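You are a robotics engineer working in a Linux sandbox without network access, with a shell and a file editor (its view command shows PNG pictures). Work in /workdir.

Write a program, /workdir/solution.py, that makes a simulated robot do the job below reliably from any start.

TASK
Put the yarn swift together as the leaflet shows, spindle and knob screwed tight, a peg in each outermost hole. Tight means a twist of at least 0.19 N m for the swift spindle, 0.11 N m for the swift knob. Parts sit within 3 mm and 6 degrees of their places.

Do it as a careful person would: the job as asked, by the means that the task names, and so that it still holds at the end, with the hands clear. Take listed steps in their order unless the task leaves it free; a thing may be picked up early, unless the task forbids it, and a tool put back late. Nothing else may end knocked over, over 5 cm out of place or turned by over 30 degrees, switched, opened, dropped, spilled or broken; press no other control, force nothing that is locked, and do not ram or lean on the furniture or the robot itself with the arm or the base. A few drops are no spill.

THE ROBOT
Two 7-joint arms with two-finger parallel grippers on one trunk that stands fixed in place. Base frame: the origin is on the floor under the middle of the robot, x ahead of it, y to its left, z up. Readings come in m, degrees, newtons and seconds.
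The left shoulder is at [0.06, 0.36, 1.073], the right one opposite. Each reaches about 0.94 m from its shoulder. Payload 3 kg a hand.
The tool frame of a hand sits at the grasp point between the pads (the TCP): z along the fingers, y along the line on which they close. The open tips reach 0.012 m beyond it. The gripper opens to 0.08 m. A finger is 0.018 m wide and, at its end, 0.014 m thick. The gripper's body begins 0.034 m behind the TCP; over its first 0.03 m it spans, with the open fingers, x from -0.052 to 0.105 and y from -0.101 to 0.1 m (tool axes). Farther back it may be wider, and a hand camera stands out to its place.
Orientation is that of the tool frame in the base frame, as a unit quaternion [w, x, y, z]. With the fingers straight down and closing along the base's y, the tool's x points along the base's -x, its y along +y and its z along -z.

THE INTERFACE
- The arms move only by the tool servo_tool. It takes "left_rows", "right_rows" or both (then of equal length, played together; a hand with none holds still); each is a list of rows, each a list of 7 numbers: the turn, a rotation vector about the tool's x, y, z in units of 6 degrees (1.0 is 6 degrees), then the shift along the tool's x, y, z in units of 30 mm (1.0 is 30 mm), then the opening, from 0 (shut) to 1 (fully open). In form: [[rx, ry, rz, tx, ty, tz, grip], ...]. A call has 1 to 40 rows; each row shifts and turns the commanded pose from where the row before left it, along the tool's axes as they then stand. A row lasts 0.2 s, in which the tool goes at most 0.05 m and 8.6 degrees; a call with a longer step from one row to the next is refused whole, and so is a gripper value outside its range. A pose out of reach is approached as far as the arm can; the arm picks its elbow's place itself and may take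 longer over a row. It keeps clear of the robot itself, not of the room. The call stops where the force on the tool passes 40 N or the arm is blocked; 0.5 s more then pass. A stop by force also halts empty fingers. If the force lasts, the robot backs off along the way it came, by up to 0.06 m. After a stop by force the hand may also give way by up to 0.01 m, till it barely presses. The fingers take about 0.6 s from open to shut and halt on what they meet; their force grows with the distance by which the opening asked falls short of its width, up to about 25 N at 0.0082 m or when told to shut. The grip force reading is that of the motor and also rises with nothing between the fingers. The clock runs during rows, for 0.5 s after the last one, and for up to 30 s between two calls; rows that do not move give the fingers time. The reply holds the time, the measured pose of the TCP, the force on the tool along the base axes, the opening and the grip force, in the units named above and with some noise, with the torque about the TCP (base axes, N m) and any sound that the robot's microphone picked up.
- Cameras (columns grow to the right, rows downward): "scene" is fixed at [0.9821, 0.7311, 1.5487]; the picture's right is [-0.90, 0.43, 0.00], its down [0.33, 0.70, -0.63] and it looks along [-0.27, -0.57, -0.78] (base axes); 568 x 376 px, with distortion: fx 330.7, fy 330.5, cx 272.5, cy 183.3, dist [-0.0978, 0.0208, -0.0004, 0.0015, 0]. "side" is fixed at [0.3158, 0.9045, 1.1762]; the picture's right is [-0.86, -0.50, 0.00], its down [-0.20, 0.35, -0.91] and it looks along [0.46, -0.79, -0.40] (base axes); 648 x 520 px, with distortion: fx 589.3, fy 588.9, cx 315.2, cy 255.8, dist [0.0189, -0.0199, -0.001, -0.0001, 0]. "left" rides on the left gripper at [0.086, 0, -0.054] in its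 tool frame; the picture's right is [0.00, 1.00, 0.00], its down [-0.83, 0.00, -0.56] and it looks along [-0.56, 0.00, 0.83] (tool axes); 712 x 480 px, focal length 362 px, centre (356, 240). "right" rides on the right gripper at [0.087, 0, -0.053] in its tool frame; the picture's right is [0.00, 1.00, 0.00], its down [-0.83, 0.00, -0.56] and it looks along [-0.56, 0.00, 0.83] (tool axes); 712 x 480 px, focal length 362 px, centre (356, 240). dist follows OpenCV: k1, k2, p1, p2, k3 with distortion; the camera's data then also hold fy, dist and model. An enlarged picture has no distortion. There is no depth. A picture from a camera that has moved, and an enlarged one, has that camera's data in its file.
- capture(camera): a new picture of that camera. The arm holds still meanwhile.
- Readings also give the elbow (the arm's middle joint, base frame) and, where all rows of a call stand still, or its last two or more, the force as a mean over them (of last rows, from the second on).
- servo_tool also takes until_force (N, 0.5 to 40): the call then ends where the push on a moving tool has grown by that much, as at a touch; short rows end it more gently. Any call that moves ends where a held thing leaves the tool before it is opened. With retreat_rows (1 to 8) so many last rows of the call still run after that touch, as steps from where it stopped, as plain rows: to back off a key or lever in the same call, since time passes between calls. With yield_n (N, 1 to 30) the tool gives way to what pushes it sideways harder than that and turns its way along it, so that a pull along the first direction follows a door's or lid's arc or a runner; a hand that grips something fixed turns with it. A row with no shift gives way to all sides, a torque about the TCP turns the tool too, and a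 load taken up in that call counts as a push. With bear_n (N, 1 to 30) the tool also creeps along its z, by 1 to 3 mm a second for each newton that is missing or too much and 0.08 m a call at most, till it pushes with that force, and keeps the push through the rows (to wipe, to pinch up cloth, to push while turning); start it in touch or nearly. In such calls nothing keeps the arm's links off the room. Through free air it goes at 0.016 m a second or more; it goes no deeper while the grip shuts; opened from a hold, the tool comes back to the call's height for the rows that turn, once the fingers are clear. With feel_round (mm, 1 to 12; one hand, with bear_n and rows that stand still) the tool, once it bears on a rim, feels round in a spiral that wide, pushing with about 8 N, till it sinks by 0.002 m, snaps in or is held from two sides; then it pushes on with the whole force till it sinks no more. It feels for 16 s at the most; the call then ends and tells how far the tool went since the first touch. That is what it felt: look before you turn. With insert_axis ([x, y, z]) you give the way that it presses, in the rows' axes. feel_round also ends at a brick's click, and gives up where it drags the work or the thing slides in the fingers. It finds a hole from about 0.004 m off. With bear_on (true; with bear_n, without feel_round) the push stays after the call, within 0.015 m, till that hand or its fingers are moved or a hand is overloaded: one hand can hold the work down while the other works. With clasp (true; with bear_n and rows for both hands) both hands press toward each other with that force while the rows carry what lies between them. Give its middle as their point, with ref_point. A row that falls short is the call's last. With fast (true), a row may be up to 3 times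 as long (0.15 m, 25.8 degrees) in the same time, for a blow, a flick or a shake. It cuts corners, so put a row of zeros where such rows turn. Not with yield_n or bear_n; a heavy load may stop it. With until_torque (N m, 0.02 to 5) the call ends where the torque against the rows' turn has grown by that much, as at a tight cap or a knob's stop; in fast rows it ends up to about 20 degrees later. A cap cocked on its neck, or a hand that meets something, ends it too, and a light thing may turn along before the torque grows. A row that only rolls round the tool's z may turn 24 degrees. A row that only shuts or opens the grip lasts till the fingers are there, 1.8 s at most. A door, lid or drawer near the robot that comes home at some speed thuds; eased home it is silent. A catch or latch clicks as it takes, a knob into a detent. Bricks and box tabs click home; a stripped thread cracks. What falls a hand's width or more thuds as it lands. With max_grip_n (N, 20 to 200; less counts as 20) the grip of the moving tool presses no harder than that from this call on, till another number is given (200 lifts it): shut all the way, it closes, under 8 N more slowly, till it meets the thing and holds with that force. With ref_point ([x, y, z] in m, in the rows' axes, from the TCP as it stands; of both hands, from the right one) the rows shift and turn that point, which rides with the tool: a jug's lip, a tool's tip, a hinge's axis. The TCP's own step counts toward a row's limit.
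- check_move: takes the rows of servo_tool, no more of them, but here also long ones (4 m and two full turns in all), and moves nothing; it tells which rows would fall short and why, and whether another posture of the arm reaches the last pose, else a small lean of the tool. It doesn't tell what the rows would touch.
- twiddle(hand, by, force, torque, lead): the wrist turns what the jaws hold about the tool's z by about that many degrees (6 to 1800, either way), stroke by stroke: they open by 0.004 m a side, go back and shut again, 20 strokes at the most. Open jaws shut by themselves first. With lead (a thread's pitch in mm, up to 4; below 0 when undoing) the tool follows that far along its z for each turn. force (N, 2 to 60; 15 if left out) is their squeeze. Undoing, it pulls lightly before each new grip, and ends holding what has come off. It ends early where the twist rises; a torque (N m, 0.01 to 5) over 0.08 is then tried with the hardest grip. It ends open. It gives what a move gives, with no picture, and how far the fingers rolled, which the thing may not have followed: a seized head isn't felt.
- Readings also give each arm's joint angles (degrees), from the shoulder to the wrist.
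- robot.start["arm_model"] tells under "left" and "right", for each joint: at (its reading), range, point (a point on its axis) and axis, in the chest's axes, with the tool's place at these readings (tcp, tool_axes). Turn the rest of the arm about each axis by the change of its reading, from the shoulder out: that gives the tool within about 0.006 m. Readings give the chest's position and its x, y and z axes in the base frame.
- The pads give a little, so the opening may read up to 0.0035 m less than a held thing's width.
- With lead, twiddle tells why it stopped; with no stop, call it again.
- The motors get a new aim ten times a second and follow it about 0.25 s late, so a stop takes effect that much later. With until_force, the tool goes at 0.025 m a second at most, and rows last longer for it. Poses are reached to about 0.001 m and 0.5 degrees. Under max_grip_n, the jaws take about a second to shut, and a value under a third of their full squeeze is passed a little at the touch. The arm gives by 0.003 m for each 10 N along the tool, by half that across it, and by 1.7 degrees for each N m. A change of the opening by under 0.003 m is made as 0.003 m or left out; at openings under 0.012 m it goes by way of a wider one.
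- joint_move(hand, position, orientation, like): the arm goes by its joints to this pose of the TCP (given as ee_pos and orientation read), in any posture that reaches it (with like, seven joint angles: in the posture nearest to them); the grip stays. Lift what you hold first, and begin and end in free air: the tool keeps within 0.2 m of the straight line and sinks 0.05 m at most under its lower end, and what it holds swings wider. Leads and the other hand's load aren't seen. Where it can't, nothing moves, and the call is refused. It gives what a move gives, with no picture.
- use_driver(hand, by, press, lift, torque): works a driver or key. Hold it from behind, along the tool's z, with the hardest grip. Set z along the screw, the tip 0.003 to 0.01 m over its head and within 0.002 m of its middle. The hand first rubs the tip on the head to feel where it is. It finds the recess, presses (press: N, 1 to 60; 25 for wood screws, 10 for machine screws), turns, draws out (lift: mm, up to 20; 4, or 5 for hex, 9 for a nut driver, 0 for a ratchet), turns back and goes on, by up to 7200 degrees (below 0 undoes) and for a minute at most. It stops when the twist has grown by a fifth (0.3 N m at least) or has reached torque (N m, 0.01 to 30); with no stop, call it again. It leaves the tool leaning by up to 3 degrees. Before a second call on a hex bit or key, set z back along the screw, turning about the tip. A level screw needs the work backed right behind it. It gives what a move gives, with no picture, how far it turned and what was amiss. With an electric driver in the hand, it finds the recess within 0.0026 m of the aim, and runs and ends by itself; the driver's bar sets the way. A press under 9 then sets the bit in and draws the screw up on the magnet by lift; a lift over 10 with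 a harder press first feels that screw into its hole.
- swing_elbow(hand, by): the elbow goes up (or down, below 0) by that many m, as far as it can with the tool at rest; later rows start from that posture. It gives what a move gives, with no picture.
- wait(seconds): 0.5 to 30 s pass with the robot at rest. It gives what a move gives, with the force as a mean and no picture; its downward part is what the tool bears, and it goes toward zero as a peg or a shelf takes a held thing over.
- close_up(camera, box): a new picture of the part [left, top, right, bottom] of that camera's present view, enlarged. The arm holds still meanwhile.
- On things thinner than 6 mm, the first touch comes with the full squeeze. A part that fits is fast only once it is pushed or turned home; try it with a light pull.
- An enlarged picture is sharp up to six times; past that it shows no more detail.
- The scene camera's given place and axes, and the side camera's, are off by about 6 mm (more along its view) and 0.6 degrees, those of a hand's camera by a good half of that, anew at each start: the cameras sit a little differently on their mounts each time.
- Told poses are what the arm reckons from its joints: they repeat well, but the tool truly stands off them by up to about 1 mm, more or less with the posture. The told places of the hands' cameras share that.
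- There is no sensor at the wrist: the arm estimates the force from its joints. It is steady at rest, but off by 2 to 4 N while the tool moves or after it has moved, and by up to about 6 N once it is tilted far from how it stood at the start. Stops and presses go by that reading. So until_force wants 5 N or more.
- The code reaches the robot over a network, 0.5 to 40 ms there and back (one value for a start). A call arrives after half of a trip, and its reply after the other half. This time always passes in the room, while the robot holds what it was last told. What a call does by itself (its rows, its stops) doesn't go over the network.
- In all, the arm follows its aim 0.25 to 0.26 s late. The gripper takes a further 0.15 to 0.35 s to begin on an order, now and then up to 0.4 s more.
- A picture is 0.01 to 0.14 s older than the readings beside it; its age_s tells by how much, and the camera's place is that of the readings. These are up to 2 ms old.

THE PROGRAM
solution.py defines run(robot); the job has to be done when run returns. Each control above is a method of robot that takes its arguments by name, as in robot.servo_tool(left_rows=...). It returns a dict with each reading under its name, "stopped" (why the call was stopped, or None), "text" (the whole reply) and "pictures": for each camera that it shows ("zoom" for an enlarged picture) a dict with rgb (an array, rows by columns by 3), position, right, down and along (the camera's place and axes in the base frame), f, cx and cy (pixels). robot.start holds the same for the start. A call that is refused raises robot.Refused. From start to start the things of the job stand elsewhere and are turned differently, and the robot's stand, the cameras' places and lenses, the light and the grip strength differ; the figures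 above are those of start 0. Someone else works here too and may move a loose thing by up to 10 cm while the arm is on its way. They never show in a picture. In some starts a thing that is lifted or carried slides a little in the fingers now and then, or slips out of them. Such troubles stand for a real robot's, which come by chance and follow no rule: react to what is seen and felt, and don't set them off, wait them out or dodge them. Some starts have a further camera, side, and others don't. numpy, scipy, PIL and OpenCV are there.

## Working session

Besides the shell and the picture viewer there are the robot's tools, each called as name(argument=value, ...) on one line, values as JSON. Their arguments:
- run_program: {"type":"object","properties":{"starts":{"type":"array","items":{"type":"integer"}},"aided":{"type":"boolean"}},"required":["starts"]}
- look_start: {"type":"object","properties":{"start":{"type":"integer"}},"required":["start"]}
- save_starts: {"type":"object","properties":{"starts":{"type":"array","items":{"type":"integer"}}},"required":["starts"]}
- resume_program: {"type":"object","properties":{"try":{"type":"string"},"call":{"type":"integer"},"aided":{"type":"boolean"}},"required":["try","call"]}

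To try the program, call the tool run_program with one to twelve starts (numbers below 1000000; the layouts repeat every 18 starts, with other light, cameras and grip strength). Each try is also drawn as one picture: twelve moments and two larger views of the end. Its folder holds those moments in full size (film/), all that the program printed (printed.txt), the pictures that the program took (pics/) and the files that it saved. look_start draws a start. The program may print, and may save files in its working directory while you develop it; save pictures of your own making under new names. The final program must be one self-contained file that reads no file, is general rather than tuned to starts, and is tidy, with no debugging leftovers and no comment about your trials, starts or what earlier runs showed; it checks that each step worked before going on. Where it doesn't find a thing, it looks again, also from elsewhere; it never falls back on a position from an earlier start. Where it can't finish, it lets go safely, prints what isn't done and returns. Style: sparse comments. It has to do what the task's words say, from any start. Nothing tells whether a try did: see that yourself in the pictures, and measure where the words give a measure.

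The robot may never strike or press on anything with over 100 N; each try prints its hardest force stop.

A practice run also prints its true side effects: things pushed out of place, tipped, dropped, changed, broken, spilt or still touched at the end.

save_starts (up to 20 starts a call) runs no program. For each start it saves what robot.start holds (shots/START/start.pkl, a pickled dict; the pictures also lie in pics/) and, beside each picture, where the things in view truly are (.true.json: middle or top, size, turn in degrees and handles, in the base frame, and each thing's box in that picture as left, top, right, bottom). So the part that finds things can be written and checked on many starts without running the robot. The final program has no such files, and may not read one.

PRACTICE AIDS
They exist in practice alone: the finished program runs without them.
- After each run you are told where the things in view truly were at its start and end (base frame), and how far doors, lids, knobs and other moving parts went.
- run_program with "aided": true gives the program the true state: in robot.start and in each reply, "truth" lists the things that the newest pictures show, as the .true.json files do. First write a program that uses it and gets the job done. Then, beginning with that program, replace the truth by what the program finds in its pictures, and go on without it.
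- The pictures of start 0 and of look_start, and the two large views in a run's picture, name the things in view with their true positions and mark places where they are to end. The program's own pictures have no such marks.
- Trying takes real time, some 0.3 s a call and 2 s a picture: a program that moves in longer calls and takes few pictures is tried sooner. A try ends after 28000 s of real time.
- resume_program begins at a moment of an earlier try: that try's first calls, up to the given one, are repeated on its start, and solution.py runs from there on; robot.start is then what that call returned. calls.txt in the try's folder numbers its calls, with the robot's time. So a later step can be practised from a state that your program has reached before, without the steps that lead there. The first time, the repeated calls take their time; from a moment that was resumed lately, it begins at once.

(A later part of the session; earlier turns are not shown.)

```bash
cd /workdir; cat dev/src/a_geom.py; cat dev/src/c_arm.py
```

```text
"""Assembles the table yarn swift: look, plan a grasp, place, check, and try again where needed."""
import itertools
from collections import Counter, namedtuple
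from contextlib import suppress

import cv2
import numpy as np
from scipy.spatial.transform import Rotation

MM = 0.001
X, Y, Z = np.eye(3)
SIGNS = np.array(list(itertools.product((-1, 1), repeat=3)))
TOP = 0.729  # height of the board's face


class Trouble(Exception):
    """A step went wrong in a way that a new attempt may put right."""


# ---------------------------------------------------------------- poses

def pose(R=np.eye(3), p=(0, 0, 0)):
    T = np.eye(4)
    T[:3, :3], T[:3, 3] = R, p
    return T


def shift(x=0.0, y=0.0, z=0.0):
    return pose(p=(x, y, z))


def turn(axis, degrees):
    return pose(Rotation.from_rotvec(unit(axis) * np.radians(degrees)).as_matrix())


def twist(xi):
    return pose(Rotation.from_rotvec(xi[3:]).as_matrix(), xi[:3])


def about(point, T):
    return shift(*point) @ T @ shift(*-np.asarray(point))


def unit(v):
    v = np.asarray(v, float)
    return v / (np.linalg.norm(v, axis=-1, keepdims=True) + 1e-12)


def carry(T, points):
    return points @ T[:3, :3].T + T[:3, 3]


def heading(T):
    return np.degrees(np.arctan2(T[1, 0], T[0, 0]))


def lean(T):
    return np.degrees(np.arccos(np.clip(T[2, 2], -1, 1)))


def wrap(degrees, period=360):
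    return (degrees + period / 2) % period - period / 2


def swing(a, b):
    """The shortest rotation that takes direction a to direction b."""
    axis = np.cross(a, b)
    angle = np.degrees(np.arctan2(np.linalg.norm(axis), a @ b))
    return turn(axis if np.linalg.norm(axis) > 1e-9 else Y, angle)


def flat(x, y, z, degrees=0.0):
    return shift(x, y, z) @ turn(Z, degrees)


inv, norm = np.linalg.inv, np.linalg.norm
DOWN = turn(Y, 180)


# ---------------------------------------------------------------- shapes (given in mm)

def span(x0, x1, y0, y1, z0, z1):
    """A box as (pose of its middle, half sizes)."""
    lo, hi = np.array([x0, y0, z0]) * MM, np.array([x1, y1, z1]) * MM
    return shift(*(lo + hi) / 2), np.abs(hi - lo) / 2


def line(a, b):
    a, b = np.array(a) * MM, np.array(b) * MM
    n = max(2, int(norm(b - a) / MM))
    t = (np.arange(n)[:, None] + 0.5) / n
    return a + t * (b - a), np.tile((b - a) / n, (n, 1))


def circle(x, z, r, y=0):
    n = max(40, int(6.3 * r))
    a = np.arange(n) * 2 * np.pi / n
    c, s = np.cos(a), np.sin(a)
    return (np.column_stack([x + r * c, y + r * s, z + 0 * a]) * MM,
            np.column_stack([-s, c, 0 * a]) * (2 * np.pi * r * MM / n))


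def prism(outline, y0, y1):
    """The edges of an x-z outline drawn out along y."""
    edges = []
    for (xa, za), (xb, zb) in zip(outline, outline[1:] + outline[:1]):
        edges += [line((xa, y, za), (xb, y, zb)) for y in (y0, y1)]
        edges.append(line((xa, y0, za), (xa, y1, za)))
    return edges


class Shape:
    """Boxes and a turned profile, with the edges that a camera can see of them.

    The profile runs upward as (radius, height, sides); sunk lowers what hides, so that bevels stay in view."""

    def __init__(self, boxes=(), edges=(), profile=(), creases=True, sunk=0, rounding=0):
        self.profile, self.creases = np.array(profile, float).reshape(-1, 3) * [MM, MM, 1], creases
        self.sunk, self.rounding = sunk * MM, rounding * MM
        self.boxes, self.bulk = list(boxes), list(boxes)
        self.points, self.steps = (np.vstack([e[i] for e in edges] + [np.zeros((0, 3))]) for i in (0, 1))
        for (r0, z0, _), (r1, z1, _) in zip(profile, profile[1:]):
            r = max(r0, r1)
            if z1 - z0 > 2.5 and r > 11:
                T, half = span(-r, r, -0.42 * r, 0.42 * r, z0, z1)
                self.bulk += [(turn(Z, a) @ T, half) for a in (0, 45, 90, 135)]
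            elif z1 - z0 > 2.5:
                self.bulk.append(span(-r, r, -r, r, z0, z1))
        self.corners = np.vstack([carry(T, SIGNS * half) for T, half in self.bulk])
        if len(profile):
            a = np.arange(0, 2 * np.pi, np.pi / 6)
            self.corners = np.vstack([np.column_stack([r * np.cos(a), r * np.sin(a), z + 0 * a]) for r, z, _ in self.profile])

    def edges(self, eye):
        if len(self.profile) == 0:
            side = np.sign(self.points) * (np.abs(self.points) > self.corners.max(0) - 1e-6)
            side *= np.abs(side).sum(1, keepdims=True) == 2
            limb = unit(np.cross(self.steps, eye - self.points))
            facing = (limb * side).sum(1, keepdims=True)
            outward = np.where(np.abs(facing) > 1, limb * np.sign(facing), unit(side))
            return self.points + self.rounding * (outward - side), self.steps
        r, z, sides = self.profile.T[..., None]
        a = np.arange(48) * np.pi / 24
        r = r * np.cos(np.pi / sides) / np.cos((a + np.pi / sides) % (2 * np.pi / sides) - np.pi / sides)
        mesh = np.stack([r * np.cos(a), r * np.sin(a), z + 0 * a], -1)
        ahead = np.roll(mesh, -1, 1)
        normals = np.cross(ahead[:-1] - mesh[1:], ahead[1:] - mesh[:-1])
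        facing = (normals * (eye - mesh[:-1])).sum(-1) > 0
        rim = facing[:-1] | facing[1:] if self.creases else facing[:-1] ^ facing[1:]
        limb = (facing ^ np.roll(facing, 1, 1)) & (np.diff(z, axis=0) > 0)
        start, end = np.vstack([mesh[1:-1][rim], mesh[:-1][limb]]), np.vstack([ahead[1:-1][rim], mesh[1:][limb]])
        count = np.ceil(norm(end - start, axis=1) / (0.6 * MM)).astype(int)
        steps = np.repeat((end - start) / count[:, None], count, 0)
        place = np.arange(count.sum()) - np.repeat(np.cumsum(count) - count, count) + 0.5
        return np.vstack([self.points, np.repeat(start, count, 0) + steps * place[:, None]]), np.vstack([self.steps, steps])

    def hides(self, points, eye, skin):
        """Which of the points (in the shape's axes) it hides from the eye, when grown by skin."""
        ray = eye - points
        ray = np.where(np.abs(ray) < 1e-9, 1e-9, ray)
        hidden = np.zeros(len(points), bool)
        for T, half in self.boxes:
            half = half + skin - 0.3 * self.rounding
            lo, hi = T[:3, 3] - half, T[:3, 3] + half - self.sunk * Z
            a, b = (lo - points) / ray, (hi - points) / ray
            hidden |= np.maximum(np.minimum(a, b).max(1), 0) < np.minimum(np.maximum(a, b).min(1), 1)
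        square, cross = (ray[:, :2] ** 2).sum(1), (ray[:, :2] * points[:, :2]).sum(1)
        for (r0, z0, sides), (r1, z1, _) in zip(self.profile, self.profile[1:]):
            if z1 - z0 > 2 * MM:
                r = min(r0, r1) * np.cos(np.pi / sides) + skin
                room = cross ** 2 - square * ((points[:, :2] ** 2).sum(1) - r ** 2)
                root = np.sqrt(np.maximum(room, 0))
                a, b = (z0 - skin - points[:, 2]) / ray[:, 2], (z1 + skin - points[:, 2]) / ray[:, 2]
                enter = np.maximum(np.maximum((-cross - root) / square, np.minimum(a, b)), 0)
                hidden |= (room > 0) & (enter < np.minimum(np.minimum((root - cross) / square, np.maximum(a, b)), 1))
        return hidden


def bar(length, width, height, up, circles, sunk=0):
    """A bar with a halving notch in its middle, opening up (1) or down (-1)."""
    l, w, h, n, floor = length / 2, width / 2, up * height / 2, width / 2 + 0.4, -0.4 * up
    outline = [(-l, -h), (l, -h), (l, h), (n + 1.1, h), (n, floor), (-n, floor), (-n - 1.1, h), (-l, h)]
    boxes = [span(-l, l, -w, w, -h, floor), span(-l, -n - 1, -w, w, -h, h), span(n + 1, l, -w, w, -h, h)]
    return Shape(boxes, prism(outline, -w, w) + [circle(*c) for c in circles], sunk=sunk, rounding=0.9)


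def slab(length, width, z0, z1):
    l, w = length / 2, width / 2
    return Shape([span(-l, l, -w, w, z0, z1)], prism([(-l, z0), (l, z0), (l, z1), (-l, z1)], -w, w))


def turned(*points, faceted=(), **options):
    """A turned shape from (radius, height) pairs; those radii that are in faceted have twelve sides."""
    points = [(0, points[0][1]), *points, (0, points[-1][1])]
    return Shape(profile=[(r, z, 12 if r in faceted else 48) for r, z in points], **options)


PEG_HOLES = [(s * x, z, r) for s in (-1, 1) for x in (90, 125, 160) for z, r in ((9, 6.3), (8, 5.3))]
SHAPES = {
    'base': bar(260, 40, 22, 1, [(0, -0.4, 5.9), (0, -0.4, 3.1)]),
    'foot': bar(260, 40, 22, -1, [(0, 11, 4.1)]),
    'lower arm': bar(360, 32, 18, 1, PEG_HOLES + [(0, -0.4, 4.6)], 0.8),
    'upper arm': bar(360, 32, 18, -1, PEG_HOLES + [(0, 9, 4.6)], 0.8),
    'spindle': turned((2, -38.4), (3, -37.3), (3, -21.9), (13, -20.9), (13, -8.9), (3.95, -7.9), (3.95, 30.2), (3, 31.3),
                      (3, 36.75), (2, 38.3), faceted=(13,)),
    'ring': turned((18, -10), (18, 10), edges=[circle(0, z, 4.5) for z in (-10, 10)]),
    'knob': turned((10, -11), (15, -7), (15, 6), (10, 11), faceted=(10, 15)),
    'peg': turned((4, -45), (5, -44), (5, -31.7), (7, -31.7), (7, 29.1), (9.92, 35.2), (9.92, 40.2), (6.2, 45), creases=False),
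    'board': slab(390, 740, -9, 0),
    'rack': slab(300, 40, 0, 12),
    'pads': Shape([span(0, 0, 0, 0, 99, 99)], [line(np.multiply(a, (1, s, 1)), np.multiply(b, (1, s, 1))) for s in (-1, 1) for a, b in (
        ((8, 42, 10.15), (8, 52, 10.15)), ((8.8, 41, -5.5), (8.8, 48, -5.5)), ((-8.8, 41, -5.5), (-8.8, 46, -5.5)),
        ((-8.8, 40, -5), (-8.8, 40, 0)), ((8.8, 49.25, -5), (8.8, 49.25, 7)), ((8.8, 54.2, -5), (8.8, 54.2, 7)))]),
}


def along_bar(length, y, z):
    return np.array([(s * x, k * y, z) for s in (-1, 1) for k in (-1, 1) for x in range(30, length // 2, 10)]) * MM


COLOURS = {  # each kind's colour, and points that show it
    'base': ('walnut', along_bar(260, 10, 8)), 'foot': ('walnut', along_bar(260, 10, 8)),
    'lower arm': ('beech', along_bar(360, 10, 8)), 'upper arm': ('beech', along_bar(360, 10, 8)),
    'ring': ('walnut', circle(0, 5, 11)[0][::4]), 'knob': ('red', circle(0, 4, 7)[0][::4]),
    'spindle': ('brass', circle(0, -14.9, 9)[0][::4]), 'peg': ('teal', line((0, 0, -28), (0, 0, 42))[0][::4]),
}
BARS = ('base', 'foot', 'lower arm', 'upper arm')
TWINS = {'base': 'foot', 'foot': 'base', 'lower arm': 'upper arm', 'upper arm': 'lower arm'}
COLLAR = np.array([0, 0, -14.9]) * MM


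class Part:
    def __init__(self, kind, T=None):
        self.kind, self.shape, self.T = kind, SHAPES[kind], T
        self.lay = T  # where it last lay

    @property
    def p(self):
        return self.T[:3, 3]


def put(parts, poses):
    for part, T in zip(parts, poses):
        part.T = T


def fingers(opening):
    w, boxes = opening / MM / 2, []
    for s in (-1, 1):
        boxes += [span(-9, 9, s * w, s * (w + 14), -6, 12), span(-10, 10, s * w, s * (w + 20), -18, -6),
                  span(-10.5, 10.5, s * w, s * (w + 27), -34, -18)]
    return boxes


CAMERA = np.array([0.086, 0, -0.054])
PALM = [span(-19, 19, -102, 102, -46, -32), span(-22, 22, -103, 103, -66, -46), span(-28, 28, -103, 103, -105, -66),
        span(-54, -28, -20, 20, -90, -48), (shift(0.093, 0, -0.064) @ turn(Y, -34), np.full(3, 0.013)),
        (shift(0.058, 0, -0.082) @ turn(Y, -25), np.array([0.032, 0.007, 0.006])), span(-48, 48, -48, 48, -250, -100)]


def placed(boxes, T):
    return [(T @ B, half) for B, half in boxes]


def bulk(parts):
    return [box for part in parts if part.T is not None for box in placed(part.shape.bulk, part.T)]


# ---------------------------------------------------------------- the arms

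class Arm:
    def __init__(self, robot, side):
        self.robot, self.side = robot, side
        self.load = self.held = self.grasp = self.taken = None
        self.lens, self.white = np.eye(4), np.ones(3)
        start, model = robot.start, robot.start['arm_model'][side]
        chest = pose(np.array(start['chest axes']).T, start['chest position'])
        self.at, self.limits = np.radians(model['at']), np.radians(model['range'])
        self.pivots, self.axes = carry(chest, np.array(model['point'])), unit(np.array(model['axis']) @ chest[:3, :3].T)
        self.tcp = chest @ pose(np.array(model['tool_axes']).T, model['tcp'])
        self.sign = 1 if side == 'left' else -1
        self.rest = flat(0.47, self.sign * 0.44, TOP + 0.3) @ DOWN
        self.read(start)
        self.mount = inv(self.T) @ camera_pose(start['pictures'][side])
        self.grip = min(1.0, self.opening / 0.08)

    def read(self, reply):
        w, x, y, z = reply[self.side + '_orientation']
        self.T = pose(Rotation.from_quat([x, y, z, w]).as_matrix(), reply[self.side + '_ee_pos'])
        self.opening = reply[self.side + '_grip_width']
        if self.load:
            part, self.load.T = self.load, self.T @ self.held
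            if self.opening < self.grasp.width - 4.5 * MM:
                part.T, self.load = part.lay, None
                raise Trouble(f'the {part.kind} slipped out of the fingers')
        return reply

    def mid_roll(self, T):
        """The roll about the vertical in the middle of the wrist's travel, at this place (degrees)."""
        out = T[:3, 3] - 0.2 * T[:3, 2] - self.pivots[0]
        return np.degrees(self.sign * self.limits[6].mean() + np.arctan2(out[1], out[0]))

    def angles(self, T):
        """Roll about the vertical, within the wrist's travel, and the lean of the fingers (degrees)."""
        tilt, middle = swing(-Z, T[:3, 2]), self.mid_roll(T)
        roll = middle + wrap(heading(inv(tilt) @ T @ DOWN) - middle)
        return np.r_[roll, Rotation.from_matrix(tilt[:3, :3]).as_rotvec(degrees=True)[:2]]

    def strain(self, poses):
        """How hard each tool pose is on the arm: 0 when easy, infinite when out of reach."""
        poses = np.asarray(poses).reshape(-1, 4, 4)
        n, strain = len(poses), np.full(len(poses), np.inf)
        out = poses[:, :3, 3] - 0.21 * poses[:, :3, 2] - self.pivots[0]
        near = norm(out, axis=1) < 0.81
        if not near.any():
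            return strain
        poses, out, n = poses[near], out[near], near.sum()
        azimuth = np.arctan2(out[:, 1], out[:, 0])
        x = poses[:, :3, 0] - (poses[:, 2, 0] / (poses[:, 2, 2] - 1.001))[:, None] * (poses[:, :3, 2] - Z)
        middle = self.limits[6].mean()
        easy = np.tile(np.radians([0.0, 30, 0, 100, 0, 50, 0]), (n, 1))
        easy[:, 0] = -self.sign * azimuth
        easy[:, 6] = middle + wrap(self.sign * (np.arctan2(-x[:, 1], -x[:, 0]) - azimuth) - middle, 2 * np.pi)
        lo, hi = self.limits[:, 0] + np.radians([5, 5, 5, 24, 5, 7, 5]), self.limits[:, 1] - np.radians(5)
        q = np.clip(easy, lo, hi)
        skews = np.cross(np.eye(3), self.axes[:, None])
        for i in range(22):
            R, t, J = np.tile(np.eye(3), (n, 1, 1)), np.zeros((n, 3)), np.zeros((n, 6, 7))
            for j, (K, pivot, axis) in enumerate(zip(skews, self.pivots, self.axes)):
                J[:, :3, j], J[:, 3:, j] = R @ pivot + t, R @ axis
                a = (q[:, j] - self.at[j])[:, None, None]
                R = R @ (np.eye(3) + np.sin(a) * K + (1 - np.cos(a)) * (K @ K))
                t = J[:, :3, j] - R @ pivot
            p = R @ self.tcp[:3, 3] + t
            J[:, :3] = np.cross(J[:, 3:], p[:, :, None] - J[:, :3], axis=1)
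            J[:, 3:] *= 0.25
            miss = Rotation.from_matrix(poses[:, :3, :3] @ (R @ self.tcp[:3, :3]).transpose(0, 2, 1)).as_rotvec()
            miss = np.hstack([poses[:, :3, 3] - p, 0.25 * miss])
            pull = 0.2 * (easy - q) * [1, 1, 1, 0, 1, 1, 0] * (i < 14)
            free = miss[..., None] - J @ pull[..., None]
            step = (J.transpose(0, 2, 1) @ np.linalg.solve(J @ J.transpose(0, 2, 1) + 3e-4 * np.eye(6), free))[..., 0]
            q = np.clip(q + np.clip(step + pull, -0.4, 0.4), lo, hi)
        slack = np.degrees(np.minimum(q - lo, hi - q))
        cost = 3 * (np.maximum(0, 1 - slack / [20, 20, 20, 30, 20, 20, 15]) ** 2 + np.maximum(0, 1 - slack / 4) ** 2).sum(1)
        strain[near] = np.where(norm(miss, axis=1) < MM, cost, np.inf)
        return strain

    def path(self, a, b, stride=0.04, degrees=8.0):
        """Poses from a to b on a straight line, rolling the way that the wrist can."""
        first, last = self.angles(a), self.angles(b)
        if Rotation.from_matrix((inv(a) @ b)[:3, :3]).magnitude() < 0.4:
            last[0] = first[0] + wrap(last[0] - first[0])
        change = last - first
        n = int(max(1, np.ceil(norm(b[:3, 3] - a[:3, 3]) / stride), np.ceil((abs(change[0]) + norm(change[1:])) / degrees)))
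        poses = []
        for t in np.arange(1, n + 1) / n:
            roll, *tilt = first + t * change
            place = a[:3, 3] + t * (b[:3, 3] - a[:3, 3])
            poses.append(twist(np.r_[place, np.radians(tilt), 0]) @ turn(Z, roll) @ DOWN)
        return poses

    def row(self, step=np.eye(4)):
        rotation = Rotation.from_matrix(step[:3, :3]).as_rotvec(degrees=True)
        return [float(v) for v in (*rotation / 6, *step[:3, 3] / 0.03, self.grip)]

    def play(self, rows, **options):
        """Plays the rows and returns why they stopped, if they did."""
        for i in range(0, len(rows), 40):
            stopped = self.read(self.robot.servo_tool(**{self.side + '_rows': rows[i:i + 40]}, **options))['stopped']
            if stopped:
                return stopped
        return None

    def follow(self, poses, rest=0, **options):
        steps = [inv(a) @ b for a, b in zip([self.T] + poses, poses)]
        return self.play([self.row(step) for step in steps] + [self.row()] * rest, **options)

    def go(self, goal, stride=0.04, degrees=8.0, rest=0, **options):
        return self.follow(self.path(self.T, goal, stride, degrees), rest, **options)

    def off(self, goal):
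        """Distance to a pose, with a degree counted as a millimetre."""
        return max(norm(goal[:3, 3] - self.T[:3, 3]),
                   np.degrees(Rotation.from_matrix((inv(goal) @ self.T)[:3, :3]).magnitude()) * MM)

    def settle(self, goal, within=0.6 * MM):
        for _ in range(3):
            if self.off(goal) < within or self.go(goal, 0.02, rest=1):
                break

    def rise(self, height):
        return self.go(shift(z=height) @ self.T, 0.015)

    def roll(self, degrees):
        n = int(abs(degrees) / 20) + 1
        self.play([self.row(turn(Z, -degrees / n))] * n)

    def jaws(self, opening):
        self.grip = float(np.clip(opening / 0.08, 0, 1))
        self.play([self.row()] * 2)

    def clamp(self, width):
        self.jaws(0)
        if not -3.5 * MM < self.opening - width < 1.5 * MM:
            raise Trouble('the fingers did not close on the part')

    def release(self, opening):
        self.load = None
        self.jaws(opening)

    def look(self, *details):
        """A picture, followed by an enlargement for each set of points."""
        self.play([self.row()])
        views = [View(self.robot.capture(camera=self.side)['pictures'][self.side], self)]
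        for points in details:
            pixels, size = views[0].project(points)[0], views[0].size
            lo, hi = np.clip(pixels.min(0) - 20, 0, size), np.clip(pixels.max(0) + 20, 0, size)
            half = size * np.clip(((hi - lo) / size).max(), 0.25, 0.6) / 2
            middle = np.clip((lo + hi) / 2, half, size - half)
            box = [int(v) for v in (*middle - half, *middle + half)]
            views.append(View(self.robot.close_up(camera=self.side, box=box)['pictures']['zoom'], self))
        return views
```

```bash
cd /workdir; cat dev/src/b_see.py; cat dev/src/b_see2.py
```

```text
# ---------------------------------------------------------------- fitting shapes to pictures

def camera_pose(picture):
    R = Rotation.from_matrix(np.column_stack([picture[k] for k in ('right', 'down', 'along')]))
    return pose(R.as_matrix(), picture['position'])


class View:
    def __init__(self, picture, arm):
        self.arm, self.opening = arm, arm.opening
        self.rgb = cv2.GaussianBlur(np.asarray(picture['rgb'], np.float32), (0, 0), 0.6)
        self.told = camera_pose(picture)
        self.tool = self.told @ inv(arm.mount)
        self.f, self.centre = picture['f'], np.array([picture['cx'], picture['cy']]) - 0.5
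        self.size = np.array(self.rgb.shape[1::-1])
        self.fix, self.maps, self.tints = np.eye(4), None, None

    @property
    def T(self):
        return self.fix @ self.told @ self.arm.lens

    def project(self, points):
        q = carry(inv(self.T), points)
        return self.centre + self.f * q[..., :2] / np.maximum(q[..., 2:], 1e-3), q[..., 2]

    def slopes(self, points):
        """How the pixels of these points go with their places: n x 2 x 3."""
        q = carry(inv(self.T), points)
        R = self.T[:3, :3].T
        return (R[:2] - q[:, :2, None] / q[:, 2:, None] * R[2]) * (self.f / q[:, 2:, None])

    def ground(self, pixels, z):
        ray = np.column_stack([(np.atleast_2d(pixels) - self.centre) / self.f, np.ones(len(np.atleast_2d(pixels)))])
        ray = ray @ self.T[:3, :3].T
        return self.T[:3, 3] + ray * ((z - self.T[2, 3]) / np.minimum(ray[:, 2:], -1e-3))

    def sample(self, image, pixels):
        pixels = pixels.astype(np.float32)
        if not pixels.size:
            return np.zeros(pixels.shape[:-1] + image.shape[2:], np.float32)
        return cv2.remap(image, pixels[..., 0], pixels[..., 1], cv2.INTER_LINEAR, borderMode=cv2.BORDER_REPLICATE)

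    def open_to(self, points, parts, own=()):
        """Which points are in the picture and behind neither the hand nor any of the parts."""
        pixels, depth = self.project(points)
        seen = (depth > 0.02) & ((pixels > 3) & (pixels < self.size - 4)).all(1)
        covers = [(Shape(fingers(self.opening + MM)), self.fix @ self.tool, MM)] * all(p.kind != 'pads' for p in own)
        covers += [(p.shape, p.T, -0.2 * MM) for p in {*parts, *own} if p.T is not None]
        for shape, T, skin in covers:
            back, at = inv(T), np.flatnonzero(seen)
            seen[at] = ~shape.hides(carry(back, points[at]), carry(back, self.T[:3, 3]), skin)
        return seen

    def edges(self, group, others):
        """Points about 3 px apart on the group's visible edges, and the edges' normals in the picture."""
        found = [p.shape.edges(carry(inv(p.T), self.T[:3, 3])) for p in group]
        points = np.vstack([carry(p.T, e[0]) for p, e in zip(group, found)])
        steps = np.vstack([e[1] @ p.T[:3, :3].T for p, e in zip(group, found)])
        along = self.project(points + steps)[0] - self.project(points)[0]
        keep = np.diff(np.cumsum(np.minimum(norm(along, axis=1) / 3, 1)) // 1, prepend=0) > 0
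        keep[keep] = self.open_to(points[keep], others, group)
        return points[keep], unit(along[keep])[:, ::-1] * [1, -1]

    def free_of(self, parts):
        """A mask of the pixels that neither the fingers nor the parts cover."""
        mask = np.ones(self.size[::-1], np.uint8)
        for T, half in placed(fingers(self.opening), self.fix @ self.tool) + bulk(parts):
            pixels, depth = self.project(carry(T, SIGNS * (half + 2 * MM)))
            if depth.min() > 0.01:
                cv2.fillConvexPoly(mask, cv2.convexHull(pixels.astype(np.int32)), 0)
        return mask

    def tint(self, name):
        """Which pixels have this colour, judged against the colour of the board."""
        if self.tints is None:
            log = np.log((cv2.GaussianBlur(self.rgb, (0, 0), 0.8) + 6) / (self.arm.white + 6))
            light, warm, yellow = log.mean(2), log[..., 0] - log[..., 1], log[..., 1] - log[..., 2]
            red, brass = (warm - 0.6 * yellow > 0.42) & (warm > 0.33), (yellow - warm > 0.42) & (warm > -0.1)
            walnut = ((warm - 0.75 * yellow > 0.075) & (light < -0.17) | (light < -1) & (warm > 0)) & ~red & ~brass
            beech = (warm + 0.12 * light > 0.045) & (light > -0.8) & ~walnut & ~red & ~brass
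            self.tints = {'red': red, 'brass': brass, 'walnut': walnut, 'beech': beech, 'teal': warm < -0.5}
        return self.tints[name].astype(np.float32)

    def edge_maps(self):
        """How much each pixel looks like a sharp edge, for eight directions."""
        if self.maps is None:
            gx, gy = (cv2.Sobel(self.rgb, cv2.CV_32F, *d, scale=1 / 8) for d in ((1, 0), (0, 1)))
            light = cv2.GaussianBlur(self.rgb.mean(2), (0, 0), 3) + 25
            self.maps = []
            for a in np.arange(8) * np.pi / 8:
                g = contrast(gx * np.float32(np.cos(a)) + gy * np.float32(np.sin(a))) / light
                g = g * g / (g * g + 0.035 ** 2)
                self.maps.append(cv2.GaussianBlur(g, (0, 0), 0.8) - cv2.GaussianBlur(g, (0, 0), 5) * 0.7)
            self.maps = np.array(self.maps)
        return self.maps

    def offsets(self, points, normals, reach):
        """For each point, how far along its normal the picture's edge lies, and how clear that is."""
        s = np.arange(-reach - 2, reach + 2.01, 0.5)
        line_ = self.project(points)[0][:, None] + s[:, None] * normals[:, None]
        side = (normals[:, ::-1] * [1, -1])[:, None]
        colour = sum(self.sample(self.rgb, line_ + k * side) for k in (-1.2, 0, 1.2)) / 3
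        g = contrast(colour[:, 4:] - colour[:, :-4]) / 2
        s, rows = s[2:-2], np.arange(len(points))
        g /= colour.mean((1, 2))[:, None] + 25
        peak = (g[:, 1:-1] >= g[:, :-2]) & (g[:, 1:-1] > g[:, 2:])
        clear = g[:, 1:-1] / (g[:, 1:-1] + 0.04)
        i = np.argmax(peak * clear * np.exp(-(s[1:-1] / reach) ** 2), axis=1)
        a, b, c = g[rows, i], g[rows, i + 1], g[rows, i + 2]
        offset = s[i + 1] + 0.25 * np.clip((a - c) / np.minimum(a - 2 * b + c, -1e-9), -2, 2)
        return offset, peak[rows, i] * b ** 2 / (b ** 2 + 0.025 ** 2)


def contrast(change):
    """Size of a change of colour; a change of hue counts for more than one of brightness."""
    grey = change.mean(-1)
    return np.sqrt(grey ** 2 + 3 * ((change - grey[..., None]) ** 2).mean(-1))


class Body:
    """Parts that move as one in a fit, free by sigma (mm and degrees) along and about a frame's axes."""

    def __init__(self, parts, sigma, frame=None):
        self.parts = parts
        self.frame = shift(*parts[0].p) if frame is None else frame
        self.sigma = np.r_[np.array(sigma[:3]) * MM, np.radians(sigma[3:])] + 1e-7
        self.first, self.xi = [p.T for p in parts], np.zeros(6)

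    def move(self, step):
        self.xi = self.xi + step
        for part, T in zip(self.parts, self.first):
            part.T = self.frame @ twist(self.xi) @ inv(self.frame) @ T

    def levers(self, points):
        return levers(self.frame @ shift(*self.xi[:3]), points)


def levers(frame, points):
    """How points go with a small shift and turn in the frame's axes: n x 3 x 6."""
    axes = frame[:3, :3].T
    turns = np.cross(axes[None], (points - frame[:3, 3])[:, None])
    return np.concatenate([np.broadcast_to(axes, turns.shape), turns], 1).transpose(0, 2, 1)


def search(body, views, others, reach):
    """Tries shifts and turns up to reach (mm and degrees) and keeps the one that fits the edges best."""
    reach = np.r_[np.array(reach[:3]) * MM, np.radians(reach[3:])]
    sets = []
    for view in views:
        points, normals = view.edges(body.parts, others)
        pick = slice(None, None, 1 + len(points) // 350)
        points, normals = points[pick], normals[pick]
        if len(points):
            bins = np.round(np.arctan2(normals[:, 1], normals[:, 0]) * 8 / np.pi).astype(int) % 8
            sets.append((view, view.project(points)[0], view.slopes(points) @ body.levers(points), bins))
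    if not sets:
        return 0.0
    rate = np.sqrt(np.mean(np.vstack([(s[2] ** 2).sum(1) for s in sets]), axis=0))
    pitch = 1.6
    while np.prod(2 * np.ceil(reach * rate / pitch) + 1) > 30000:
        pitch *= 1.1
    grid = [np.linspace(-r, r, 2 * int(np.ceil(r * k / pitch)) + 1) for r, k in zip(reach, rate)]
    trials = np.stack(np.meshgrid(*grid, indexing='ij'), -1).reshape(-1, 6).astype(np.float32)
    score = np.zeros(len(trials))
    for view, pixels, slope, bins in sets:
        maps = view.edge_maps()
        for i in range(0, len(trials), 3000):
            u, v = (np.clip(trials[i:i + 3000] @ slope[:, k].T.astype(np.float32) + (pixels[:, k] + 0.5).astype(np.float32),
                            0, view.size[k] - 1).astype(np.int32) for k in (0, 1))
            score[i:i + 3000] += maps[bins, v, u].sum(1)
    score *= 1 - 0.04 * ((trials / (reach + 1e-9)) ** 2).sum(1)
    body.move(trials[np.argmax(score)])
    return score.max() / (10 + sum(len(s[1]) for s in sets))


def fit(body, views, others, reaches=(4, 3, 2)):
    """Settles the body on the edges in the views. Returns its edge points and how well each found an edge."""
    prior = body.sigma ** -2.0
    for reach in reaches:
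        found = []
        for view in views:
            points, normals = view.edges(body.parts, others)
            if len(points):
                slope = (normals[:, None] @ view.slopes(points) @ body.levers(points))[:, 0]
                found.append((points, slope, *view.offsets(points, normals, reach)))
        if not found:
            return np.zeros((0, 3)), np.zeros(0)
        points, J, gaps, clear = (np.concatenate(column) for column in zip(*found))
        step = np.zeros(6)
        for scale in np.geomspace(reach, reach / 3.5, 6):
            weight = clear / (1 + ((gaps - J @ step) / scale) ** 2) ** 2 / 4
            step = np.linalg.solve((J.T * weight) @ J + np.diag(prior), J.T @ (weight * gaps) - prior * body.xi)
        body.move(step)
    return points, clear * (np.abs(gaps - J @ step) < 1.3)


def refine(body, views, others):
    """Fits the body to the whole picture and then to its enlargements as well."""
    found = fit(body, views[:1], others)
    return fit(body, views, others, (6, 4, 3)) if len(views) > 1 else found


def best_fit(parts, views, others, sigma, *reaches):
    """Fits the parts where they are, and again after a search within each reach, which must do clearly better."""
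    origin, best = [part.T for part in parts], (-1.0,)
    for k, reach in enumerate([None, *reaches]):
        if k < 2 or best[0] < 0.8:
            put(parts, origin)
            if reach:
                search(Body(parts, (9,) * 6), views[:1], others, reach)
            hits = refine(Body(parts, sigma), views, others)[1]
            if share(hits, 40) > best[0] + 0.04:
                best = share(hits, 40), [part.T for part in parts], hits
                origin = best[1] if reach else origin
    put(parts, best[1])
    return best[2]


def share(hits, fewest=12):
    return hits.sum() / max(len(hits), fewest)


def agreement(part, points, hits):
    """How well a part's edges were found. A bar must match crosswise too, or it could lie anywhere along its line."""
    if part.kind not in BARS:
        return share(hits)
    crosswise = np.abs(carry(inv(part.T), points)[:, 1]) < part.shape.corners[:, 1].max() - 2 * MM
    return min(share(hits, 40), share(hits[crosswise]) + 0.2)


def colour_share(part, views, others):
    name, core = COLOURS[part.kind]
    points, hits = carry(part.T, core), [np.zeros(0)]
    for view in views:
        seen = points[view.open_to(points, [p for p in others if p is not part])]
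        if len(seen):
            hits.append(view.sample(view.tint(name), view.project(seen)[0][None])[0])
    return share(np.concatenate(hits), 2)


# ---------------------------------------------------------------- finding things

def top_map(views, image_of, middle, z, half, cell):
    """The mean of the views' images as seen from above on the plane z (rows go along y)."""
    ticks = np.arange(-half, half, cell)
    points = np.stack(np.broadcast_arrays(middle[0] + ticks, middle[1] + ticks[:, None], z), -1)
    total = weight = 0
    for view in views:
        image, mask = image_of(view)
        pixels, depth = view.project(points)
        valid = view.sample(mask, pixels) * (depth > 0) * ((pixels > 0) & (pixels < view.size - 1)).all(-1)
        total, weight = total + valid * view.sample(image, pixels), weight + valid
    return (total / np.maximum(weight, 1)).astype(np.float32)


def rectangles(image, middle, cell, size, rim, headings, count):
    """The places and headings where a rectangle stands out most from its rim."""
    n, inner = len(image), [2 * int(s / cell / 2) + 1 for s in size]
    outer, peaks = [k + 2 * round(rim / cell) for k in inner], []
    for angle in headings:
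        M = cv2.getRotationMatrix2D((n / 2, n / 2), float(angle), 1)
        turned_ = cv2.warpAffine(image, M, (n, n))
        inside, whole = (cv2.boxFilter(turned_, -1, tuple(k), normalize=False, borderType=cv2.BORDER_CONSTANT)
                         for k in (inner, outer))
        score = inside / np.prod(inner) - 0.7 * (whole - inside) / (np.prod(outer) - np.prod(inner))
        for _ in range(count):
            _, best, _, (u, v) = cv2.minMaxLoc(score)
            peaks.append((best, middle[:2] + (cv2.invertAffineTransform(M) @ [u, v, 1] - n / 2) * cell, angle))
            cv2.rectangle(score, (u - inner[0] // 2, v - inner[1] // 2), (u + inner[0] // 2, v + inner[1] // 2), -9, -1)
    kept = []
    for best, p, angle in sorted(peaks, key=lambda peak: -peak[0]):
        apart = [np.abs(carry(inv(flat(*q, 0, a)), np.r_[p, 0]))[:2] > np.array(size) * 0.7 for _, q, a in kept]
        if all(d.any() or abs(wrap(angle - k[2], 180)) > 30 for d, k in zip(apart, kept)) and len(kept) < count:
            kept.append((best, p, angle))
    return kept


def find_board(views):
    def warmth(view):
        log = np.log(view.rgb + 6)
        bright = view.rgb[..., 1] > 0.6 * np.percentile(view.rgb[..., 1], 85)
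        warm = log[..., 0] - log[..., 1]
        return np.clip(warm - np.percentile(warm[bright], 75) + 0.15, -0.12, 0.12) * bright, view.free_of([])
    middle = np.array([0.75, 0.1])
    image = top_map(views, warmth, middle, TOP, 0.7, 4 * MM)
    _, p, angle = rectangles(image, middle, 4 * MM, (0.39, 0.74), 0.02, np.arange(-20, 20.1, 1), 1)[0]
    return flat(*p, TOP, angle)


def anchor(view, parts, others):
    """Corrects the view's camera so that the parts, taken as one, fit its picture."""
    body = Body(parts, (8, 8, 8, 0.5, 0.5, 1), shift(*view.ground(view.centre, TOP)[0]))
    search(body, [view], others, (14, 14, 12, 0, 0, 0))
    score = share(fit(body, [view], others, (8, 6, 4, 3, 2))[1])
    view.fix = body.frame @ inv(twist(body.xi)) @ inv(body.frame) @ view.fix
    body.move(-body.xi)
    return score


def calibrate(view):
    """Finds how the camera sits on its mount from the open finger pads, and returns how well they fit."""
    pads = Part('pads', view.tool)
    body = Body([pads], (5, 5, 5, 0.3, 0.3, 0.3), view.tool)
    search(body, [view], [], (11, 11, 13, 0, 0, 0))
    score = share(fit(body, [view], [], (4, 3, 2, 2))[1])
    if score > 0.7:
        view.arm.lens = inv(view.told) @ view.tool @ inv(pads.T) @ view.T
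    return score


def pivot(part):
    """A frame at the part's thick place: upright, with x along it if it lies."""
    axis = part.T[:3, 0 if part.kind in BARS else 2]
    return flat(*carry(part.T, COLLAR * (part.kind == 'spindle')), np.degrees(np.arctan2(axis[1], axis[0])))


def rest_height(kind, R):
    return TOP - (SHAPES[kind].corners @ R[2, :3]).min()


def locate(part, views, others, reach=6):
    """Refits a loose part within reach (mm) of where it is thought to be, and returns how well it fits."""
    facets = 15 * (part.kind in ('knob', 'spindle'))
    if part.kind in BARS:
        search(Body([part], (9,) * 6, pivot(part)), views, others, (reach, reach, 0, 0, 0, reach / 2))
        return agreement(part, *fit(Body([part], (3, 3, 0.7, 0.1, 0.1, 2), pivot(part)), views, others))
    lying = 45 < lean(part.T) < 135
    search(Body([part], (9,) * 6, pivot(part)), views, others, (reach, reach, 0, 0, reach * lying, 1.5 * reach * lying))
    if facets:
        search(Body([part], (9,) * 6, part.T), views, others, (0, 0, 0, 0, 0, facets))
    steady = 2 if part.kind == 'peg' else 8
    score = share(fit(Body([part], (3, 3, 2, 9, 9, 9) if lying else (3, 3, 2, steady, steady, facets), pivot(part)), views, others)[1])
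    if lean(part.T) < 7 and part.kind in ('ring', 'knob'):
        part.T = flat(*part.p, heading(part.T))
        score = share(fit(Body([part], (2, 2, 1, 0.1, 0.1, facets)), views, others)[1])
    return score


def relocate(part, views, others):
    """Like locate; a bar that fits less than well is also tried further along its line."""
    start = part.T
    best = locate(part, views, others), part.T
    for slide in np.arange(-0.1, 0.101, 0.01) if part.kind in BARS and 0.2 < best[0] < 0.82 else ():
        part.T = start @ shift(slide)
        best = max(best, (locate(part, views, others) - 0.05, part.T), key=lambda b: b[0])
    part.T = best[1]
    return best[0]


def recognise(part, views, others, reach):
    """Like locate, but the colour has to be right as well."""
    return locate(part, views, others, reach) * min(1, colour_share(part, views, others) / 0.4)


def overhang(board, points):
    return norm(np.maximum(np.abs(carry(inv(board.T), points)[..., :2]) - (0.195, 0.37), 0), axis=-1)


def patches(kind, views, others, board, size, headings, count):
    """Places on and round the board where the kind's colour fills a rectangle of this size."""
    ticks = np.arange(-0.55, 0.55, 2.5 * MM)
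    near = overhang(board, board.p + np.stack(np.broadcast_arrays(ticks, ticks[:, None], 0), -1))
    image = top_map(views, lambda v: (v.tint(COLOURS[kind][0]), v.free_of(others)), board.p, TOP + 0.013, 0.55, 2.5 * MM)
    image *= np.clip(1 - near / 0.16, 0, 1)
    return [(p, a) for strength, p, a in rectangles(image, board.p, 2.5 * MM, size, 0.015, headings, count) if strength > 0.12]


def find_bar(kind, views, others, board, seats):
    """The best pose for a bar: on a seat, or flat where its colour is and its notch shows the right way up."""
    size, best = np.ptp(SHAPES[kind].corners, axis=0), (0.0, None)
    for trial in [Part(kind, seat) for seat in seats]:
        best = recognise(trial, views, others, 8), trial.T
    for p, angle in patches(kind, views, others, board, size[:2], np.arange(0, 180, 2), 4):
        trials = [Part(k, flat(*p, TOP + size[2] / 2, angle)) for k in (kind, TWINS[kind])]
        search(Body(trials[:1], (9,) * 6, pivot(trials[0])), views, others, (45, 18, 0, 0, 0, 2))
        score, detail = recognise(trials[0], views, others, 4) - 2 * overhang(board, trials[0].p), []
        trials[1].T = trials[0].T
        for trial in trials:
            points, hits = fit(Body([trial], (0.1,) * 6), views, others, (2,))
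            detail.append(share(hits[norm(points - trial.p, axis=1) < 0.8 * size[1]], 30))
        if detail[0] > detail[1] and score > best[0]:
            best = score, trials[0].T
    return best


def stances(kind):
    """The ways in which a small part may rest, as rotations."""
    def around(tilts, step):
        return [turn(Z, a) @ turn(Y, tilt) for tilt in tilts for a in range(0, 360, step)]
    return {'spindle': around([102], 15), 'peg': around([87], 15),
            'ring': [np.eye(4)] + around([28], 45) + around([90], 20)[:9],
            'knob': [np.eye(4), turn(X, 180)] + around([28], 45) + around([90], 30)}[kind]


def find_small(kind, views, others, board, sockets):
    """The best pose for a small part: at a patch of its colour, or standing in one of the sockets."""
    guesses, side = list(sockets), {'spindle': 0.018, 'peg': 0.014}.get(kind, 0.03)
    for spot, _ in patches(kind, views, others, board, (side, side), [0], 4):
        trials = [Part(kind, flat(*(spot - carry(R, COLOURS[kind][1].mean(0))[:2]),
                                  rest_height(kind, R) - 0.004 * (0 < lean(R) < 45)) @ R) for R in stances(kind)]
        reach = (30 if kind == 'peg' else 9, 9, 0, 0, 0, 0)
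        scores = [search(Body([t], (9,) * 6, pivot(t)), views, others, reach) for t in trials]
        guesses += [trials[k].T for k in {0, *np.argsort(scores)[-3:]}]
    best = 0.0, None
    for T in guesses:
        trial = Part(kind, T)
        score = recognise(trial, views, others, 4) - 2 * overhang(board, trial.p)
        score += 0.06 * (lean(trial.T) < 1 and score > 0.5)
        best = max(best, (score, trial.T), key=lambda b: b[0])
    return best
```

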